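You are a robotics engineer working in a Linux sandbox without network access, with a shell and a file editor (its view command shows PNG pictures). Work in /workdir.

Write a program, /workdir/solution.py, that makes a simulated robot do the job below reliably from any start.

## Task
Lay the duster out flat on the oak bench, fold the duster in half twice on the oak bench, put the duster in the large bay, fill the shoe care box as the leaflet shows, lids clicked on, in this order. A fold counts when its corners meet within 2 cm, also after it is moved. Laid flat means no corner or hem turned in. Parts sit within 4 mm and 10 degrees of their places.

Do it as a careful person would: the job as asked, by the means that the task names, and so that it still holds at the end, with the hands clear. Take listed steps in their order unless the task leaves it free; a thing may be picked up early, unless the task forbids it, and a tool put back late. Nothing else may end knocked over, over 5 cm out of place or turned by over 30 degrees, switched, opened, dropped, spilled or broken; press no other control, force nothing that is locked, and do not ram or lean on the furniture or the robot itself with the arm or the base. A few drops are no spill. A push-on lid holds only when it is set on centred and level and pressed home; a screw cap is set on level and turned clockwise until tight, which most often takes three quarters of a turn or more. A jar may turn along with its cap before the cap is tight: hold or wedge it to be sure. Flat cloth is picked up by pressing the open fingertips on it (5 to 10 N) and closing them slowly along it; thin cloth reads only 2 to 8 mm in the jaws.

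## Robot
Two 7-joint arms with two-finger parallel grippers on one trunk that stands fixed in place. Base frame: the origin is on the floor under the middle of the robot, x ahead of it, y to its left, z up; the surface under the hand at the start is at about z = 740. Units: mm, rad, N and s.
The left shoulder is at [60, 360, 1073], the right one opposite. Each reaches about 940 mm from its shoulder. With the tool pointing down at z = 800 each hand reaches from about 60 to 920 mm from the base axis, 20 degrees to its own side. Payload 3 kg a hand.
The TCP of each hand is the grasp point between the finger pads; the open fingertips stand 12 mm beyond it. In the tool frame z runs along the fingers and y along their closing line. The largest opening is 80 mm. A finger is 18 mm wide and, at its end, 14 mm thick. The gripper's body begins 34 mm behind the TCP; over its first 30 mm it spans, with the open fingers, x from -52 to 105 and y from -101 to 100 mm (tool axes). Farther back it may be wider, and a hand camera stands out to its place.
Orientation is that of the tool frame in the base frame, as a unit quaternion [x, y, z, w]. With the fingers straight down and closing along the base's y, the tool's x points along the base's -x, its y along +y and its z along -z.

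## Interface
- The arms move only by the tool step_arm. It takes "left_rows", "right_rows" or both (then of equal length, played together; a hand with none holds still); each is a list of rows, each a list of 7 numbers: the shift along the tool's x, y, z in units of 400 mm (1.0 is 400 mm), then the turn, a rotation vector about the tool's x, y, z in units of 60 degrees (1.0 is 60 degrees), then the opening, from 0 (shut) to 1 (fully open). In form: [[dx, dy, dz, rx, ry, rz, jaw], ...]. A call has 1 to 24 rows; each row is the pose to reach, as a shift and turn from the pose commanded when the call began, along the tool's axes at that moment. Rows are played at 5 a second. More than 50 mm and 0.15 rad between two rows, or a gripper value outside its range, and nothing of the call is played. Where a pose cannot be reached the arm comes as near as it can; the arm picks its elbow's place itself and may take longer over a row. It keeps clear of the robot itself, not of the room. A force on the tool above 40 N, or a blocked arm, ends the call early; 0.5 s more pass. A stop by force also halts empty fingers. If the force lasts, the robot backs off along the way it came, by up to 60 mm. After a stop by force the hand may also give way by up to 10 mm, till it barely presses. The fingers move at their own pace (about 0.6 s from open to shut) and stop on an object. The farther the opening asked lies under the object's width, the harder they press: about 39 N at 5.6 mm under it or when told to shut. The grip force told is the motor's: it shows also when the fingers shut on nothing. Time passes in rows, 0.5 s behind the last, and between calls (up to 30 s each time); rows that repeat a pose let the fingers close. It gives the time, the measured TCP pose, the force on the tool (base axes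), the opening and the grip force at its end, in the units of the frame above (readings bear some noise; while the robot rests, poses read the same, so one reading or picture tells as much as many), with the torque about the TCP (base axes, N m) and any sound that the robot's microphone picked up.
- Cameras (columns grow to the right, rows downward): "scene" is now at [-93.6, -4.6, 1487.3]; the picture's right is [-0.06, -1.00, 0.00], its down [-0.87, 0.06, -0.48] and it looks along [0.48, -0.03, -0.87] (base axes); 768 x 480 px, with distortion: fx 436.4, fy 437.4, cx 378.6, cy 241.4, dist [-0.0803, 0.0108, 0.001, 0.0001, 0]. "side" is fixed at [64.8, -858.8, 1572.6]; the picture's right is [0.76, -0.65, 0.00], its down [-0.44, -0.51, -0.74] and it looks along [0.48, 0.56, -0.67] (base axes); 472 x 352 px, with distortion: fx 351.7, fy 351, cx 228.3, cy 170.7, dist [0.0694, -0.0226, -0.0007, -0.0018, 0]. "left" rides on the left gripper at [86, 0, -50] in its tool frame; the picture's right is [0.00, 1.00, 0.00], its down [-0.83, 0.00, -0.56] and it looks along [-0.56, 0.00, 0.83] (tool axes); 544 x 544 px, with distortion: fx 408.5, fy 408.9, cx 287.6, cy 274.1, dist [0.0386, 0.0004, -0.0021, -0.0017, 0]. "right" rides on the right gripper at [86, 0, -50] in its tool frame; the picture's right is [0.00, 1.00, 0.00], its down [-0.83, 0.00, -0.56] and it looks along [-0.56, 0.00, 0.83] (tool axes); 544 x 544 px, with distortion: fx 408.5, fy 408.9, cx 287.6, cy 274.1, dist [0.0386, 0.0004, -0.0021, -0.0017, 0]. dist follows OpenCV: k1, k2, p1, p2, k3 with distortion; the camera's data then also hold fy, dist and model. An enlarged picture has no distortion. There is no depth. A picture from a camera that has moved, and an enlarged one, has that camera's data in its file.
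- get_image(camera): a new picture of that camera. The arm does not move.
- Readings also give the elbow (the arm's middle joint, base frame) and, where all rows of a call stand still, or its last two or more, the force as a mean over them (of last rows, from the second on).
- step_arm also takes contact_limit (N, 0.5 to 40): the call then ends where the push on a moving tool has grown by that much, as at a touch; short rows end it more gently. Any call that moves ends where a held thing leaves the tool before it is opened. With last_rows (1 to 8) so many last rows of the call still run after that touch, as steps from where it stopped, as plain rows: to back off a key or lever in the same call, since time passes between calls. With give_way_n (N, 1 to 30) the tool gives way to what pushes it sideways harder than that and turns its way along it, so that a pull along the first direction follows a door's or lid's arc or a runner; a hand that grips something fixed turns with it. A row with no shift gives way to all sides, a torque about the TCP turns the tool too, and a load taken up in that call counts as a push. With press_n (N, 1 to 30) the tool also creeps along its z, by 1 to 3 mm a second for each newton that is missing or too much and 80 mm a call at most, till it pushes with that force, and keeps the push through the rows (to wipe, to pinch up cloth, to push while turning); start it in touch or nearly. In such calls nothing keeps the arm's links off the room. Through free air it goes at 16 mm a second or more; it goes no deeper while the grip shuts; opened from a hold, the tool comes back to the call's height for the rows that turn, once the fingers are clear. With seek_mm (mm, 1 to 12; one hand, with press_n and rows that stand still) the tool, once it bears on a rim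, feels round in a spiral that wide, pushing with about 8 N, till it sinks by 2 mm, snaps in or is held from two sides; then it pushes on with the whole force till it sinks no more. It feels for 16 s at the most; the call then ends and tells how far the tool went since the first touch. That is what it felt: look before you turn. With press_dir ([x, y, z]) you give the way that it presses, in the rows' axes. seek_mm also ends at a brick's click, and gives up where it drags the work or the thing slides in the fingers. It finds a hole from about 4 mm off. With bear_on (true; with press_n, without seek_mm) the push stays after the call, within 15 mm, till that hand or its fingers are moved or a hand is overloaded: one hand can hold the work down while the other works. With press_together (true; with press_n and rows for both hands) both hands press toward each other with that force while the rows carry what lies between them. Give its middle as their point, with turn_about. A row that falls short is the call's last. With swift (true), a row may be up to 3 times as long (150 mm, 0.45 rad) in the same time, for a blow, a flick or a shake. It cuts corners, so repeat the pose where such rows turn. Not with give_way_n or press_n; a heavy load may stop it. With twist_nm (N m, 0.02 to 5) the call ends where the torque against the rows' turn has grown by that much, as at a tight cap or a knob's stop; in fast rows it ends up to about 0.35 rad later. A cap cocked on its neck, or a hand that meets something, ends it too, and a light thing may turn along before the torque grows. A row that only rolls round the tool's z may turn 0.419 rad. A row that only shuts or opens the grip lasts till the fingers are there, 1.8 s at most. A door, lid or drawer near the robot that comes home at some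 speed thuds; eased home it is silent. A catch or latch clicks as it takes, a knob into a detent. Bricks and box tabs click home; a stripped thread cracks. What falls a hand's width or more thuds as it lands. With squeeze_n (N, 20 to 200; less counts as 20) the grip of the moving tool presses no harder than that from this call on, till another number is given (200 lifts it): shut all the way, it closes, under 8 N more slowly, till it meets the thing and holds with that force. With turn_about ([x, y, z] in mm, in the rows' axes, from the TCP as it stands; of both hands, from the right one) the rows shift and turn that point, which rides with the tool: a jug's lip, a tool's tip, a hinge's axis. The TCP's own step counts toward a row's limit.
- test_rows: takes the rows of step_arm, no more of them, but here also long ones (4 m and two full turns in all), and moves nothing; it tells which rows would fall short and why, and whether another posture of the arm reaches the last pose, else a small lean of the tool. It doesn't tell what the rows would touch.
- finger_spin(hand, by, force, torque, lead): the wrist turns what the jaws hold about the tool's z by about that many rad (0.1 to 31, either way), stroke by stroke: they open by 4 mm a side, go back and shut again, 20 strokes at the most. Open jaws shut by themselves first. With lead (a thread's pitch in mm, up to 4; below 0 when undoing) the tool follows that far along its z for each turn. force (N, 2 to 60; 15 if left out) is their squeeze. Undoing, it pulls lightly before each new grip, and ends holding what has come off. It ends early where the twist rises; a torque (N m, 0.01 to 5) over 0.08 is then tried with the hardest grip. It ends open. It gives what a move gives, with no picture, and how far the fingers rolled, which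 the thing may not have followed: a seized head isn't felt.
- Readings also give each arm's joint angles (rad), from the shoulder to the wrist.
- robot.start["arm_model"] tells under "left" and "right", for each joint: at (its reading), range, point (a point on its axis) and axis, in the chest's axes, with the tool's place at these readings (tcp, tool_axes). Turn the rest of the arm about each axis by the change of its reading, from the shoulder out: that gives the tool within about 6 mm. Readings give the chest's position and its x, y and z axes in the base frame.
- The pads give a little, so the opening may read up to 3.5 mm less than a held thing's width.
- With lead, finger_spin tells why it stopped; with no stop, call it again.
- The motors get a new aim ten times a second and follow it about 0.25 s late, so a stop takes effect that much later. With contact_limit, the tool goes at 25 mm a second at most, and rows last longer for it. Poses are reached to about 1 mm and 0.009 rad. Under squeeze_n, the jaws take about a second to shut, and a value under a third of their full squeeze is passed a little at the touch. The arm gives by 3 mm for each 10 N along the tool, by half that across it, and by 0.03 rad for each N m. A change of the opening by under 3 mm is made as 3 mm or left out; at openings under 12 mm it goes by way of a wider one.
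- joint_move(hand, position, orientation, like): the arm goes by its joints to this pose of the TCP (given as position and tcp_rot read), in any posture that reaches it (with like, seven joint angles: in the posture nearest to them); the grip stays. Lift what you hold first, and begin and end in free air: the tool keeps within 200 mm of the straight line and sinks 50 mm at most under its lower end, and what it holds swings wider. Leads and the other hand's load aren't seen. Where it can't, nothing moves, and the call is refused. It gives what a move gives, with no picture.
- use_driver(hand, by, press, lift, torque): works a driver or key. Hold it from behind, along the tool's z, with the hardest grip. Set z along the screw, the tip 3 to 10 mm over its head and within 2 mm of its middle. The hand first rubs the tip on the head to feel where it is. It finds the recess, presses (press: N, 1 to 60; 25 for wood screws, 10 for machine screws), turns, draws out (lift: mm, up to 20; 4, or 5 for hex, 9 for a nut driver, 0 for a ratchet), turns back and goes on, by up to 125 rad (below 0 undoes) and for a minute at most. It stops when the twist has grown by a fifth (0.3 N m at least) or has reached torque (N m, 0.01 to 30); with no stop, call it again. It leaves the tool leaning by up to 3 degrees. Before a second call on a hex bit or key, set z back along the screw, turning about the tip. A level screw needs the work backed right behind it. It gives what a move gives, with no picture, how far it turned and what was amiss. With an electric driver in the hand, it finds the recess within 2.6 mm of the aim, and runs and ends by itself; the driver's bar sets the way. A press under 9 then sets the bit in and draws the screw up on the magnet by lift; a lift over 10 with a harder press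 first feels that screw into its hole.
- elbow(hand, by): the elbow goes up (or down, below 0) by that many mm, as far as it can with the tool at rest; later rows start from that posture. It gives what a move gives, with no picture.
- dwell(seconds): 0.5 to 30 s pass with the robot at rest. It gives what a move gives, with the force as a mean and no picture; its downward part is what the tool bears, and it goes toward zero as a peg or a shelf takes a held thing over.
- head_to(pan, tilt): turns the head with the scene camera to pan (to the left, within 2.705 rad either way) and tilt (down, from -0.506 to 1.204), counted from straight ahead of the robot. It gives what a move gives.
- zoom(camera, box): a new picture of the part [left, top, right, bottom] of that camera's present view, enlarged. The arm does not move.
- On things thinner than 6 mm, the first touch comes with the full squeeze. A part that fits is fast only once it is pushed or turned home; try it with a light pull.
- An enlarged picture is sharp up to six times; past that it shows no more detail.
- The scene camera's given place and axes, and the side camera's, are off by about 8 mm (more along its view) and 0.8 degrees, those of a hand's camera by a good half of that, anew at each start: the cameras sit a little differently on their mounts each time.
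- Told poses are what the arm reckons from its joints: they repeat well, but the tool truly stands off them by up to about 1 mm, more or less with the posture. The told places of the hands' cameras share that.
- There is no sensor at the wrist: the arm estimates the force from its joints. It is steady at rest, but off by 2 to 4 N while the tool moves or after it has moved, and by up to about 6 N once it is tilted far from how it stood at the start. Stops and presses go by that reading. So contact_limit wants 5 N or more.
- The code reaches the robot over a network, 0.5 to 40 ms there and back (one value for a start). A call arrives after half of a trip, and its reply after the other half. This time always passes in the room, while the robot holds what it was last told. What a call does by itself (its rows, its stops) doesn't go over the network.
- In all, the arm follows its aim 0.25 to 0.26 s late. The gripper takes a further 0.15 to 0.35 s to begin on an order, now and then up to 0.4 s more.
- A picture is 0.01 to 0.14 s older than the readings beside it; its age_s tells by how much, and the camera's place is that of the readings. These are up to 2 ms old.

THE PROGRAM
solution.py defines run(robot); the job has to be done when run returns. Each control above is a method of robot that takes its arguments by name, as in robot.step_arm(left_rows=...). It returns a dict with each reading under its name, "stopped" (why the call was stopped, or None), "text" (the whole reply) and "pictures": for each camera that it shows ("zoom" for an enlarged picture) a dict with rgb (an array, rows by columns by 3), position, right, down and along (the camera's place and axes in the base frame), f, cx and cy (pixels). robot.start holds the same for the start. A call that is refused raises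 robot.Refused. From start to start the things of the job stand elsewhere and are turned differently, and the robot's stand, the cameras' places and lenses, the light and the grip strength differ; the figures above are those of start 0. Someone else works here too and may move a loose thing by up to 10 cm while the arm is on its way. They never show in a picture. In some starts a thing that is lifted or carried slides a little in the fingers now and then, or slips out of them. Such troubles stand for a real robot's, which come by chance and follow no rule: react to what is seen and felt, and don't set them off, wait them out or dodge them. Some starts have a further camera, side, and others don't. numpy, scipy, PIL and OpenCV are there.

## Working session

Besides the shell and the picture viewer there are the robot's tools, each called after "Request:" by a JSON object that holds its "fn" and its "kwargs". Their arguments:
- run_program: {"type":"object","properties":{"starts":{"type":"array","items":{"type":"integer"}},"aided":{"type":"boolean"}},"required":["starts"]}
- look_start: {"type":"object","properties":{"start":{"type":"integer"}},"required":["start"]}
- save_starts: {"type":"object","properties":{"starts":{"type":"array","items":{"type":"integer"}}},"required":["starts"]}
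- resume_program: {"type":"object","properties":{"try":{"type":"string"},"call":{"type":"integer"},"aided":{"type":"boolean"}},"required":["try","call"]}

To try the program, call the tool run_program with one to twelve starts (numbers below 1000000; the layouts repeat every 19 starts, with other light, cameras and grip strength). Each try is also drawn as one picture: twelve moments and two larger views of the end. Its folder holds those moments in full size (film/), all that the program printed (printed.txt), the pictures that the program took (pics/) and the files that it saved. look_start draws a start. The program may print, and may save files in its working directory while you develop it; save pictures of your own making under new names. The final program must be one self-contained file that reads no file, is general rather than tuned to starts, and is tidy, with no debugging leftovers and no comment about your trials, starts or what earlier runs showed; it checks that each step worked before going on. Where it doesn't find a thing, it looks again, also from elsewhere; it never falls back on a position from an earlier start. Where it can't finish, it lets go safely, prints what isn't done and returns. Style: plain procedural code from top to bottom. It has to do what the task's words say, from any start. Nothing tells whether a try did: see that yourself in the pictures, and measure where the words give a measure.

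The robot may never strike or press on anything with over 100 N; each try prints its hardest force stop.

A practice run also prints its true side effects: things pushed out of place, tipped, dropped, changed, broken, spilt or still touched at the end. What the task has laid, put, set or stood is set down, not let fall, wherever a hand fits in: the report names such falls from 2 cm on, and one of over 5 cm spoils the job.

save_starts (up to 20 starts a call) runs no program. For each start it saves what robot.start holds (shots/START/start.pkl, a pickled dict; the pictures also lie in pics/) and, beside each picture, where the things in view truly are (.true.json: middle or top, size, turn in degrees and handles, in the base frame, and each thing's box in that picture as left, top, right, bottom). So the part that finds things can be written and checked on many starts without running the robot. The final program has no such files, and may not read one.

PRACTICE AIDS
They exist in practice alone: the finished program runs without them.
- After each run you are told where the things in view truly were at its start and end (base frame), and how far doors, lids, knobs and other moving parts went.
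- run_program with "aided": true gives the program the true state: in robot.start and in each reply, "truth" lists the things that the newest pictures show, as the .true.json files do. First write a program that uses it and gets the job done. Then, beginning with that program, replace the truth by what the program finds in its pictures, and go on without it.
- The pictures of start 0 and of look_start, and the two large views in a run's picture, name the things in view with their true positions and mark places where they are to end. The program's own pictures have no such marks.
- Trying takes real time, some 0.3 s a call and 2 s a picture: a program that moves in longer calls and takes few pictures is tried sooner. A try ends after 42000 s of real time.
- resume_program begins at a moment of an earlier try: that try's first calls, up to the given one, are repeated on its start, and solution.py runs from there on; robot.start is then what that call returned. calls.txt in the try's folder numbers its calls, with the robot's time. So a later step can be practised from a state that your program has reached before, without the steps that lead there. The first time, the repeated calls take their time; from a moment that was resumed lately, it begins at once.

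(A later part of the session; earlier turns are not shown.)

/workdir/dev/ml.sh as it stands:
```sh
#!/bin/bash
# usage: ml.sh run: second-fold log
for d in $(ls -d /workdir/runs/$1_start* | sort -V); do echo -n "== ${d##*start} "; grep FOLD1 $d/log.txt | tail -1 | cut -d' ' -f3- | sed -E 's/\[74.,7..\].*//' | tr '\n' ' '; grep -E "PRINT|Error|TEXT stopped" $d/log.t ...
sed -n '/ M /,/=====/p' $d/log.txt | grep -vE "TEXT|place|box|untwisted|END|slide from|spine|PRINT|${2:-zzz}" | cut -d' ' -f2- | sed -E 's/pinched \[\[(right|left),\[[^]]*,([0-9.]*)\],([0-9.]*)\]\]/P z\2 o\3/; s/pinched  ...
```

```bash
cd /workdir; dev/ml.sh 056
```

```text
== 266 L[-9,-10,12] R[-3,8,0] M 24 30 true-est 3.8; moments [[-0.39,5.2,0.08],[0.05,4.8,0.10]]
  closed1 [T[117,-16,1],3[120,-8,1],2[-113,-30,1],B[-119,-20,13]]
  closed2 [T[119,-9,1],3[123,0,1],2[-112,-27,1],B[-115,-18,13]]
  P 4.1 3.7; hang [T[23,-11,38],3[8,1,27],2[2,-20,44],B[-21,-7,42]]
  [3.9,3.7]; landed2 [T[116,-20,2],3[122,-11,1],2[97,-27,3],B[94,-25,1]]
  S33/33[[-6,-9,1],[-29,-16,0],[-27,-18,3]] (154,153,157,149],12,1]
  S34/34[[-6,-8,1],[-30,-15,0],[-28,-16,3]] (146,170,163,146],10,82]
  P z759.2 o2.1; bay S38/38[[-30,-22,4],[-30,-18,0],[-30,-22,2]]
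  
== 267 L[3,-14,19] R[5,7,2] M 13 18 true-est 3.9; moments [[-0.14,6.2,0.10],[-0.12,4.7,0.10]]
  closed1 [T[117,-19,2],3[110,-13,1],2[-110,-27,1],B[-105,-15,20]]
  closed2 [T[115,-20,2],3[111,-13,1],2[-109,-28,1],B[-103,-16,19]]
  P 6.3 4.5; hang [T[18,-22,32],3[0,-11,30],2[-5,-21,32],B[-23,-7,46]]
  [6.3,4.5]; landed2 [T[119,-18,5],3[117,-10,1],2[110,-18,1],B[78,-10,1]]
  S40/40[[1,-8,4],[-38,-3,0],[-7,-8,0]] (151,158,156,150],11,2]
  S40/40[[1,-8,3],[-38,-1,0],[-6,-9,0]] (151,169,157,152],12,96]
  P z760.2 o3.9; bay S9/9[[1,-6,2],[-4,-8,-3],[-3,-6,-1]]; 
== 268 L[-3,-10,12] R[-4,7,0] M 13 28 true-est 1.8; moments [[0.29,5.8,0.07],[0.37,5.7,0.01]]
  closed1 [T[115,-21,1],3[116,-15,1],2[-109,-24,1],B[-108,-16,13]]
  closed2 [T[116,-22,1],3[117,-16,1],2[-112,-24,1],B[-111,-16,13]]
  P 5.0 5.0; hang [T[14,-24,44],3[5,-15,36],2[-3,-23,38],B[-18,-15,43]]
  [5.0,5.0]; landed2 [T[114,-24,4],3[116,-18,2],2[112,-20,1],B[87,-9,1]]
  S30/30[[-2,-5,1],[-29,7,-1],[-4,-3,-1]] (147,146,146,147],7,3]
  S30/30[[-3,-6,1],[-29,8,-1],[-4,-4,-1]] (148,156,150,145],11,82]
  P z759.4 o3.5; bay S7/5[[-1,-5,0],[-4,-2,-5],[-1,-2,-1]]
  
== 269 L[-8,-8,12] R[-2,7,0] M 24 30 true-est 2.9; moments [[0.11,7.4,0.01],[-0.12,7.1,0.02]]
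  closed1 [T[119,-18,1],3[125,-9,1],2[-113,-23,1],B[-117,-16,13]]
  closed2 [T[116,-20,1],3[114,-15,1],2[-114,-23,1],B[-118,-16,12]]
  P 3.7 4.0; hang [T[13,-25,44],3[2,-9,30],2[-3,-22,35],B[-22,-15,41]]
  [3.7,4.0]; landed2 [T[115,-20,1],3[120,-14,2],2[112,-24,1],B[89,-10,1]]
  S31/31[[-5,-7,-1],[-31,2,-2],[-8,-11,-2]] (146,152,149,146],7,2]
  S30/30[[-4,-7,-1],[-29,3,-2],[-7,-10,-2]] (146,166,151,145],8,72]
  P z760.8 o3.5; bay S12/10[[-2,-5,-1],[-6,-8,-6],[-5,-9,-2]]
  
== 270 L[-6,-8,12] R[-2,6,0] M 13 18 true-est 2.6; moments [[0.08,7.5,-0.01],[-0.05,6.9,0.03]]
  closed1 [T[115,-18,2],3[120,-10,1],2[-108,-23,1],B[-112,-16,13]]
  closed2 [T[114,-20,2],3[118,-11,1],2[-108,-25,1],B[-110,-17,14]]
  P 4.3 3.9; hang [T[19,-16,37],3[1,-3,25],2[-8,-16,33],B[-30,-4,37]]
  [4.2,3.9]; landed2 [T[115,-19,5],3[122,-8,1],2[107,-19,1],B[81,-5,1]]
  S41/41[[-8,-11,4],[-41,2,0],[-15,-11,0]] (146,148,156,148],11,1]
  S41/41[[-8,-12,5],[-41,3,0],[-15,-12,0]] (147,162,158,150],10,81]
  P z760.0 o3.5; bay S11/10[[-3,-7,0],[-5,-8,-5],[-4,-10,-2]]
  
== 271 L[-7,-12,11] R[-2,4,0] M 13 28 true-est 2.9; moments [[0.14,6.9,-0.07],[-0.04,6.4,-0.06]]
  closed1 [T[116,-19,1],3[120,-13,1],2[-110,-25,1],B[-112,-15,13]]
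  closed2 [T[116,-20,1],3[118,-15,1],2[-113,-23,1],B[-116,-14,12]]
  P 4.7 4.0; hang [T[17,-25,42],3[2,-12,31],2[-4,-20,33],B[-19,-12,40]]
  [4.7,4.0]; landed2 [T[119,-19,3],3[121,-12,4],2[117,-18,1],B[94,-6,1]]
  S29/29[[-4,-6,0],[-28,6,-3],[-5,-6,-2]] (144,146,147,148],7,0]
  S28/28[[-4,-6,-1],[-27,7,-3],[-4,-6,-3]] (147,152,153,144],9,82]
  P z760.3 o3.4; bay S9/5[[-1,-4,-1],[-4,-3,-7],[-2,-4,-2]]
  
== 272 L[-10,-7,12] R[-9,19,0]   TEXT stopped in row 4 (left hand): the force on the tool p;M 24 30 true-est -0.51; moments [[0.14,7.0,0.07],[0.14,8.6,-0.10]]
  closed1 [T[111,-25,1],3[119,-4,1],2[-116,-24,1],B[-124,-17,13]]
  closed2 [T[111,-23,1],3[117,-4,1],2[-115,-17,1],B[-120,-12,13]]
  P 4.1 3.0; hang [T[16,-24,44],3[6,-3,32],2[-4,-5,34],B[-24,-3,38]]
  [4.1,3.0]; landed2 [T[116,-18,1],3[121,0,3],2[112,-3,1],B[93,7,1]]
  S33/33[[-6,-16,-2],[-27,9,-2],[-9,-2,-2]] (156,158,145,145],13,-4]
  S32/32[[-7,-16,-3],[-28,9,-3],[-10,-2,-3]] (149,158,148,153],7,66]
  P z763.2 o3.7; bay S43/39[[-30,-24,18],[-2,-1,-5],[-2,0,-2]]
  
== 273 L[-6,-12,9] R[-4,4,4] M 13 18 true-est -0.79; moments [[0.10,22.9,0.17],[0.17,4.3,-0.10]]
  closed1 [T[108,-20,3],3[113,-15,1],2[-111,-24,3],B[-116,-12,13]]
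  closed2 [T[100,-25,3],3[112,-17,1],2[-111,-23,3],B[-116,-12,13]]
  P 4.4 4.0; hang [T[17,-28,48],3[-6,-14,31],2[-15,-19,31],B[-27,-11,34]]
  [4.4,4.0]; landed2 [T[100,-29,6],3[111,-17,4],2[105,-23,2],B[101,-19,1]]
  S16/16[[-11,-12,2],[-10,-3,-3],[-6,-6,-2]] (146,155,152,146],10,3]
  S17/17[[-12,-12,2],[-10,-2,-3],[-6,-6,-2]] (146,160,153,151],8,62]
  P z759.9 o3.4; bay S8/7[[-5,-5,2],[-2,-1,-3],[-2,-4,-2]]
  
== 275 L[-3,-6,12] R[-2,7,0] M 13 28 true-est 3.0; moments [[0.27,7.1,0.14],[0.15,6.8,0.01]]
  closed1 [T[117,-17,1],3[124,-5,1],2[-125,-18,1],B[-119,-15,13]]
  closed2 [T[118,-17,1],3[128,-5,1],2[-125,-16,1],B[-120,-14,13]]
  P 3.0 4.8; hang [T[11,-14,33],3[-1,5,17],2[-7,-6,19],B[-25,-7,34]]
  [3.0,4.8]; landed2 [T[118,-20,2],3[133,-4,1],2[128,-14,1],B[93,-9,1]]
  S40/40[[-16,-14,2],[-40,-4,0],[-5,-10,0]] (147,146,157,148],9,-2]
  S39/39[[-16,-14,2],[-39,-2,0],[-6,-10,0]] (145,164,161,149],9,69]
  P z763.0 o3.5; bay S18/17[[-14,-10,-3],[-11,-7,-3],[-3,-7,-1]]
  
== 277 L[-4,-4,12] R[-2,9,4]   TEXT stopped in row 1 (left hand): the force on the tool p;M 24 30 true-est 1.1; moments [[0.26,5.9,0.06],[-0.03,7.5,-0.02]]
  closed1 [T[116,-18,3],3[117,-9,1],2[-116,-21,2],B[-118,-17,13]]
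  closed2 [T[115,-16,3],3[116,-7,1],2[-116,-19,2],B[-119,-15,13]]
  P 5.1 3.3; hang [T[17,-16,39],3[3,-6,33],2[-1,-15,32],B[-17,-9,34]]
  [5.1,3.3]; landed2 [T[116,-18,6],3[118,-9,3],2[114,-14,1],B[108,-16,1]]
  S12/12[[-3,-8,3],[-10,-7,-2],[-4,-5,-2]] (150,148,144,150],10,0]
  S13/13[[-3,-9,4],[-10,-8,-2],[-4,-6,-2]] (148,159,148,159],5,66]
  P z759.8 o4.0; bay S6/6[[-2,-6,0],[-2,-4,-3],[-2,-4,-1]]
  
== 278 L[-10,-10,11] R[-4,9,2] M 13 18 true-est 1.6; moments [[0.17,8.0,0.08],[0.07,4.6,-0.08]]
  closed1 [T[110,-18,3],3[118,-6,1],2[-110,-27,1],B[-116,-19,13]]
  closed2 [T[104,-22,1],3[115,-8,1],2[-112,-26,1],B[-118,-16,13]]
  P 5.9 4.7; hang [T[10,-26,46],3[-5,-11,30],2[-16,-23,34],B[-28,-14,36]]
  [4.3,3.9]; landed2 [T[100,-24,7],3[109,-12,4],2[102,-22,2],B[97,-20,1]]
  S15/15[[-9,-12,3],[-12,-8,-3],[-8,-10,-2]] (150,149,148,148],9,1]
  S16/16[[-10,-12,3],[-13,-8,-3],[-8,-9,-2]] (148,160,151,153],9,64]
  P z760.0 o3.1; bay S13/13[[-6,-11,3],[-3,-6,-4],[-4,-8,-3]]
  
== 281 L[-2,-7,12] R[2,4,0] M 13 28 true-est 2.3; moments [[0.05,7.0,0.06],[-0.13,4.7,-0.09]]
  closed1 [T[113,-23,1],3[111,-18,1],2[-112,-23,1],B[-112,-16,13]]
  closed2 [T[116,-17,1],3[114,-13,1],2[-116,-26,1],B[-116,-19,13]]
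  P 4.8 4.4; hang [T[13,-20,41],3[2,-10,37],2[-15,-23,37],B[-25,-11,41]]
  [4.8,3.7]; landed2 [T[116,-19,2],3[116,-13,3],2[114,-21,1],B[102,-18,1]]
  S16/16[[0,-6,0],[-15,-5,-1],[-3,-8,-1]] (145,147,148,146],9,2]
  S17/17[[0,-7,0],[-16,-6,-1],[-3,-9,-1]] (141,156,150,152],18,65]
  P z759.8 o2.0; bay S16/16[[-12,-10,-1],[-13,-9,-4],[-1,-9,-1]]
  
```

```bash
cd /workdir; wc -l src/*.py dev/*.py
```

```text
   201 src/a_core.py
   143 src/b_see.py
   342 src/c_find.py
   165 src/d_outline.py
   337 src/d_work.py
   263 src/e_parts.py
    51 src/f_run.py
   160 dev/base.py
    51 dev/cl.py
    53 dev/cl2.py
    21 dev/e1.py
    22 dev/e10.py
    36 dev/e2.py
    20 dev/e3.py
    60 dev/e4.py
    75 dev/e5.py
    20 dev/e6.py
    52 dev/e7.py
    29 dev/e8.py
    41 dev/e9.py
   102 dev/hook.py
   114 dev/lib.py
    44 dev/mock.py
    15 dev/mont.py
    28 dev/off.py
    22 dev/perr.py
    20 dev/pics.py
    20 dev/plat.py
    19 dev/pslid.py
    18 dev/q.py
    25 dev/replay.py
    81 dev/see.py
    15 dev/stages.py
    27 dev/stub.py
    12 dev/sum.py
    10 dev/tb.py
    13 dev/tdaub.py
     7 dev/tf.py
     7 dev/x1.py
    10 dev/x10.py
     9 dev/x11.py
    11 dev/x12.py
    14 dev/x13.py
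     6 dev/x14.py
    14 dev/x2.py
    41 dev/x3.py
    26 dev/x4.py
    32 dev/x5.py
    28 dev/x6.py
    14 dev/x7.py
    34 dev/x8.py
    22 dev/x9.py
   133 dev/xc.py
   175 dev/xs.py
   102 dev/xt.py
    25 dev/xu.py
     6 dev/y1.py
    25 dev/y2.py
    29 dev/y3.py
    14 dev/y_dauber.py
  3511 total
```

```bash
cd /workdir; cat src/d_work.py
```

```text
# ---------------------------------------------------------------- handling the duster

def has_cloth(hand):
    return now.jaw[hand] == 0 and opening(hand) > 0.6


def carry(ways, step=45.0):
    """A move with cloth in the hands."""
    go(ways, step)
    if any(not has_cloth(hand) or np.linalg.norm(position(hand) - way[-1][0]) > 15 for hand, way in ways.items()):
        raise Stuck('the duster slipped or caught')


def rolled(turn, way, degrees):
    """The rotation with the finger on the side of a bearing lowered."""
    return Rot.from_rotvec(np.radians(degrees) * unit(way + 90)) * turn


def drawn_back(p, turn):
    """The rotation, tipped so that the wrist stays clear of the trunk."""
    return Rot.from_rotvec([0, np.arcsin(np.clip((380 - p[0]) / 210, 0, 0.65)), 0]) * turn


def touch_down(grips, jaw, height):
    travel({hand: [(at(p, BENCH + 60), leaned(hand, p, turn), jaw)] for hand, (p, turn) in grips.items()})
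    go({hand: [(at(p, BENCH + height), None, None)] for hand, (p, _) in grips.items()}, step=25)


def let_fall(hands, jaw, lift=100):
    """Opens the fingers on the bench and rises."""
    play({hand: [(position(hand) + lift * t * UP, now.turn[hand], jaw) for t in (0, 0, 0.2, 0.6, 1)] for hand in hands})


def pinched(hands, thinnest=0.6):
    """Whether all these hands have a hem; if not, they let go again."""
    if any(now.reading[hand + '_gripper_force'] < 25 for hand in hands):
        stay(hands, 2, 0, squeeze_n=60)
    note('pinched', [(hand, position(hand), opening(hand)) for hand in hands])
    if all(thinnest < opening(hand) < 14 for hand in hands):
        if rise(hands, 4) or all(map(has_cloth, hands)) and rise(hands, 4):
            return True
    let_fall(hands, 40)
    return False


def pinch(grips, jaw=40, height=16):
    """Presses the open fingertips on the cloth and closes them along it."""
    touch_down(grips, jaw, height)
    play({hand: [(position(hand), now.turn[hand], wide) for wide in [jaw] * (height - 13) + [0]] for hand in grips},
         press_n=7, squeeze_n=60)
    return pinched(list(grips))


def work_place():
    """The middle of the far hem of a duster that is spread between the box and the tray."""
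    right, left = placed(BOX_RIM[:, :3], now.box)[:, 1].max() + 165, now.tray[:, 1].min() - 180
    x = min(now.edge + 305, max(660, now.edge + 285), now.leaflet[0] - 100)
    return np.array([x, min(max(40, right), left), BENCH])


def raised_tip(hand, first, tip):
    """A tip of the outline in a first picture, found again by a hand's camera and placed at its true height."""
    pic = picture(hand)
    note_keep(hand[0], pic)
    rim = outline(pic, tip.at, 110)
    best, least = tip, 12.0
    for other in tips(rim) if rim is not None else []:
        slopes = [(view['at'] - t.at) / (view['at'][2] - t.at[2]) for view, t in ((first, tip), (pic, other))]
        gap, closing = other.at - tip.at, slopes[0] - slopes[1]
        height = np.clip(gap @ closing / (closing @ closing + 0.02), 0, 25)
        miss = np.linalg.norm(gap - height * closing)
        if miss < least and abs(wrap(other.inward - tip.inward)) < 40:
            other.at = other.at + height * slopes[1]
            other.inward += wrap(tip.inward - other.inward) / 2
            best, least = other, miss
    note_corner('tip %s %s' % (_fmt([least, best.inward, *best.hems]), _fmt([tip.flaw, tip.inward])), best.at)
    return best


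def take_corner(hand, way, across):
    """Pinches the corner that sticks out farthest along a bearing: across its first hem, or else by its point."""
    for deeper in (0, 0, 2, 3):
        pic, rim = look_at_duster()
        found = [tip for tip in tips(rim) if tip.flaw < 6] or tips(rim)
        if not found:
            break
        tip = max(found, key=lambda tip: tip.at @ unit(way) - 5 * tip.flaw)
        turn = leaned(hand, tip.at, facing(tip.inward + (-45 if across else 90)))
        travel({hand: [(at(tip.at, BENCH + 160), turn, 40)]})
        travel({hand: [(at(tip.at, BENCH + 105), None, None)]})
        tip = raised_tip(hand, pic, tip)
        if across:
            heading = tip.hems[0] - 8
            if pinch({hand: (tip.at + 14 * unit(heading) + (11 + deeper) * unit(heading + 90), facing(heading))}):
                return
        elif pinch({hand: (tip.at + (11 + deeper) * unit(tip.inward), facing(tip.inward + 90))}):
            return
        park(hand)
    raise Stuck('no corner of the duster could be picked up')


def lay_out(headings):
    """Hangs the duster from two corners, pulls their hem taut and draws it over the bench's edge onto the bench."""
    far, y, _ = work_place()

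    def held_at(x, half, z):
        return {hand: (p, drawn_back(p, facing(headings[hand])), None)
                for hand in HANDS for p in [np.array([x, y + SIDE[hand] * half, BENCH + z])]}

    x = now.edge + 130
    carry(together({hand: (position(hand) + 120 * UP, None, None) for hand in HANDS},
                   held_at(x, 92, 355), held_at(x, 107, 355)), 38)
    go(together(held_at(x, 146, 355)), step=10, contact_limit=7)
    half = apart(position('left'), position('right')) / 2 - 3
    note('span', 2 * half + 6)
    way = [(now.edge - 25, 355), (now.edge - 25, 245), (now.edge + 30, 160), (now.edge + 110, 90), (far - 60, 55), (far, 22)]
    carry(together(*(held_at(x, half, z) for x, z in way)), 32)
    let_fall(HANDS, 36)
    now.duster = np.array([far - 135, y, BENCH])


def smooth_corner(hand, way):
    """Presses down the ridge that a hand has left beneath it in a hem which faces along a bearing."""
    p, out = at(position(hand), BENCH), unit(way)
    go({hand: [(p + 11 * out + z * UP, None, 0) for z in (50, 30)]})
    go({hand: [(p + 5 * out + 24 * UP, None, None), (p + out + 14 * UP, None, None)]}, step=4)
    stay([hand], 3, press_n=6)
    move(hand, p + 110 * UP, jaw=60)


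def spread_duster():
    """Lays the duster out flat and gives its outline."""
    for _ in range(3):
        take_corner('left', -45, across=False)
        p = position('left')
        carry({'left': [(p + 70 * UP, None, None), (at(p + [30, 155, 0], BENCH + 110), facing(-70), None)]}, 35)
        take_corner('right', -105, across=True)
        lay_out({'left': 68, 'right': 65})
        smooth_corner('right', -25)
        park(*HANDS)
        flat = folded_as(DUSTER, DUSTER, 2)
        if flat is not None:
            return flat
    raise Stuck('the duster does not lie flat')


def fold_forward(flat):
    """Folds the near half onto the far one and gives the strip's outline."""
    for deeper in (0, 1, 2):
        near_right, far_right, far_left, near_left = flat.corners
        way = bearing(near_left - near_right) - 90
        corners, ahead = {'left': near_left, 'right': near_right}, unit(way)
        inward = {hand: way - 90 * SIDE[hand] for hand in HANDS}
        travel({hand: [(at(p + 25 * ahead, BENCH + 140), facing(inward[hand]), 40)] for hand, p in corners.items()})
        corners = {hand: corner_seen(hand, p, (way, inward[hand])) for hand, p in corners.items()}
        if all(p is not None for p in corners.values()) and pinch(
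                {hand: (p + (12 + deeper) * ahead + 15 * unit(inward[hand]), facing(inward[hand])) for hand, p in corners.items()}):
            break
        park(*HANDS)
        flat = folded_as(DUSTER, DUSTER, 4) or flat
    else:
        raise Stuck("the duster's hem could not be picked up")

    def arc(corners, share):
        middle, across = (corners['left'] + corners['right']) / 2, unit(bearing(corners['left'] - corners['right']))
        ends = {hand: middle + (SIDE[hand] * half + 5) * across - 25 * unit(bearing(across) - 90) for hand in HANDS}
        return {hand: [(at(start[hand] * (1 - t) + end * t, BENCH + 15 + 6 * t + 105 * abs(np.sin(np.pi * t)) ** 0.9), None, None)
                       for t in share] for hand, end in ends.items()}

    # The pinch has drawn the whole duster nearer, so its far corners are looked at again on the way.
    start = {hand: position(hand) for hand in HANDS}
    half = apart(*start.values()) / 2 + 1.5
    corners = {'left': far_left - 17 * ahead, 'right': far_right - 17 * ahead}
    carry(arc(corners, np.arange(1, 14) / 16))
    for hand, p in corners.items():
        seen = corner_seen(hand, p, (way + 180, inward[hand]), 3, 35)
        note('guess', hand, None if seen is None else p - seen)
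        corners[hand] = p if seen is None or apart(p, seen) > 25 else seen
    carry(arc(corners, np.arange(14, 17) / 16))

    # The fingers have left ridges in the hem, which they stroke out toward the corners and press flat.
    stay(HANDS, 2, 36)
    go({hand: [(position(hand) + 45 * ahead - 9 * unit(inward[hand]) - 2 * UP, None, None)] for hand in HANDS}, step=10)
    stay(HANDS, 5, press_n=7)
    park(*HANDS)
    now.duster = now.duster + 55 * ahead
    strip = folded_as(DUSTER / 2 - 2, DUSTER, 4)
    if strip is None:
        raise Stuck('the first fold is not even')
    return strip


def slide_duster(shape, goal, heading, turn):
    """Slides and turns the folded duster on the bench under the right hand's fingertips."""
    travel({'right': [(at(shape.middle, BENCH + 110), facing(heading), 80)]})
    move('right', at(shape.middle, BENCH + 23), step=30)
    stay(['right'], 5, press_n=7)
    note('slide from', position('right')[2], force('right')[2], turn)
    p, rows = position('right'), min(20, int(max(abs(turn) / 6, apart(shape.middle, goal) / 18)) + 2)
    play({'right': [(p + at(goal - shape.middle, 0) * t, facing(heading + turn * min(1, t / 0.85)), 80)
                    for t in np.linspace(0, 1, rows + 1)]}, press_n=7)
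    rise(['right'], 70)
    park('right')
    now.duster = goal


def turn_strip(strip):
    """Turns the strip so that it points away from the robot, with its fold on the right."""
    off = strip.yaw - 90
    for _ in range(4):
        slide_duster(strip, work_place() - [125, 0, 0], off + 90, -off)
        strip = folded_as(DUSTER, DUSTER / 2 - 2, 4)
        if strip is None:
            raise Stuck('the first fold has come apart')
        off = strip.yaw
        if abs(off) < 8 and apart(strip.middle, work_place() - [125, 0, 0]) < 40:
            break
    return strip


def fold_middle(strip):
    """Lifts the strip by its middle, so that its halves hang together, lays them down and gives the outline."""
    narrow, height = ((24, 30), (13, 18), (13, 28))[variant() % 3]
    note('M', narrow, height, 'true-est', (np.mean(true_things('duster')[0]['own_corners'], 0) - strip.middle)[0])
    way, width = strip.yaw, strip.sides[1::2].mean()
    middle = strip.middle + (width / 2 - 72) * unit(way + 90)
    touch_down({hand: (middle + 52.5 * unit(way + 90 * SIDE[hand]), facing(way - 90 * SIDE[hand], 10)) for hand in HANDS}, 80, 21)
    stay(HANDS, 6, press_n=7)
    note('moments', [(now.reading[hand + '_moment'][1], force(hand)[2], np.degrees(rotation(hand).apply([0, 1, 0])[2])) for hand in HANDS])
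    play({hand: [(position(hand), now.turn[hand], jaw) for jaw in (80, narrow)] for hand in HANDS}, press_n=7, squeeze_n=60)
    note_hand('left', 'closed1')
    go({hand: [(at(position(hand), BENCH + height), None, max(narrow, opening(hand)))] for hand in HANDS})
    stay(HANDS, 2, 0, squeeze_n=60)
    note_hand('left', 'closed2')
    if not pinched(HANDS):
        raise Stuck("the duster's middle could not be picked up")
    half = apart(position('left'), position('right')) / 2

    def held_at(middle, z, way=0.0):
        return {hand: (p, drawn_back(p, facing(way - 90 * SIDE[hand], 10)), None)
                for hand in HANDS for p in [at(middle + half * unit(way + 90 * SIDE[hand]), BENCH + z)]}

    middle, top, ahead = (position('left') + position('right')) / 2, work_place() + [20, 0, 0], unit(0)
    carry(together(held_at(middle, 90, way), held_at(middle, 145 + height, way), *[held_at(top, 145 + height)] * 4), 25)
    note_hand('left', 'hang'); note([opening(hand) for hand in HANDS])
    carry(together(*(held_at(top - back * ahead, z) for back, z in ((0, 115 + height), (150, 75), (182, 45), (200, 28)))), 18)
    note_hand('left', 'landed2')
    let_fall(HANDS, 36)
    go({hand: [(position(hand) + [0, 30 * SIDE[hand], 40], None, 80)] for hand in HANDS})
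    park(*HANDS)
    now.duster = at(top - 160 * ahead, BENCH)
    return packet_seen(0)


def packet_seen(yaw):
    packet = folded_as(DUSTER / 2, DUSTER / 2 + 2, 8, yaw)
    if packet is None:
        raise Stuck('the duster does not lie folded in four')
    return packet


def beside_bay(packet, distance):
    """Slides the folded duster to a distance from the bay's middle, its fold toward it; gives its outline there."""
    for _ in range(4):
        bay, yaw = placed(BAY, now.box)[0], now.box[3] + 90
        way = next((way for way in yaw + np.arange(20) if (bay + distance * unit(way))[0] + 76 * np.abs(unit(way)).sum()
                    < now.leaflet[0] - 12), yaw + 20)
        if apart(packet.middle, bay + distance * unit(way)) < 14 and abs(way - packet.yaw) < 7:
            break
        slide_duster(packet, bay + distance * unit(way), 25 - (way - packet.yaw) / 2, way - packet.yaw)
        packet = packet_seen(way)
    return packet


def take_by_fold(packet):
    """Pinches the crest of the second fold without pressing on it; tells whether both its layers are held."""
    fold, way = (packet.corners[0] + packet.corners[3]) / 2, packet.yaw
    for deeper, thinnest in ((0, 0.6), (2, 0.6), (4, 0.6)):
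        travel({'right': [(at(fold, BENCH + 120), facing(way - 90), 30)]})
        pic = picture('right')
        note_keep('r', pic)
        rim = outline(pic, fold, 110, 8, strict=True)
        line = None if rim is None else hem(rim, fold, way + 90, -45, 45)
        if line is None:
            break
        note('spine', crossing(line, (fold, unit(way))) - fold, bearing(line[1]) - way - 90)
        fold = crossing(line, (fold, unit(way)))
        touch_down({'right': (fold + (8 + deeper) * unit(way), rolled(facing(way - 90), way + 180, 3))}, 30, 20 - deeper / 2)
        stay(['right'], 2, 0, squeeze_n=60)
        if pinched(['right'], thinnest):
            return True
    park('right')
    return False


def square_packet(packet):
    """Tugs the folded duster by the crest of its fold, which draws its layers even, and gives its outline."""
    for _ in range(3):
        packet = beside_bay(packet, 242)
        if take_by_fold(packet):
            p, out = position('right'), -unit(packet.yaw)
            carry({'right': [(p + 5 * out + 35 * UP, None, None), (p + 18 * out + 35 * UP, None, None), (p + 22 * out - 2 * UP, None, None)]}, 12)
            let_fall(['right'], 30)
            park('right')
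            return packet_seen(packet.yaw)
        packet = packet_seen(packet.yaw)
    raise Stuck('the folded duster could not be picked up')


def stow_duster(packet):
    """Draws the folded duster by its fold over the wall of the large bay and lays it inside."""
    for _ in range(3):
        packet = beside_bay(packet, 222)
        if take_by_fold(packet):
            break
        packet = packet_seen(packet.yaw)
    else:
        raise Stuck('the folded duster could not be picked up')

    def over_bay(y, z, share):
        way = now.box[3] + 90 + share * (packet.yaw - now.box[3] - 90)
        return at(placed(BAY, now.box)[0] + y * unit(way), BENCH + z), facing(way - 90), None

    carry({'right': [(at(position('right') - 10 * unit(packet.yaw), BENCH + 50), facing(packet.yaw - 90), None),
                     over_bay(105, 75, 1)]}, 22)
    if place_seen(picture('right'), now.box) is None:
        now.box = max((now.box, 0.3), spot_box(close_up(now.box, 260), now.box, 220), key=lambda found: found[1])[0]
        note('box moved', now.box)
    carry({'right': [over_bay(*point) for point in ((50, 75, 1), (5, 57, 0.7), (-46, 41, 0.3), (-66, 29, 0))]}, 22)
    let_fall(['right'], 30)
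    park('right')
    _dev.yaw = now.box[3] + 90
    find_box()
    if not duster_in_bay():
        raise Stuck('the duster does not lie inside the bay')
```

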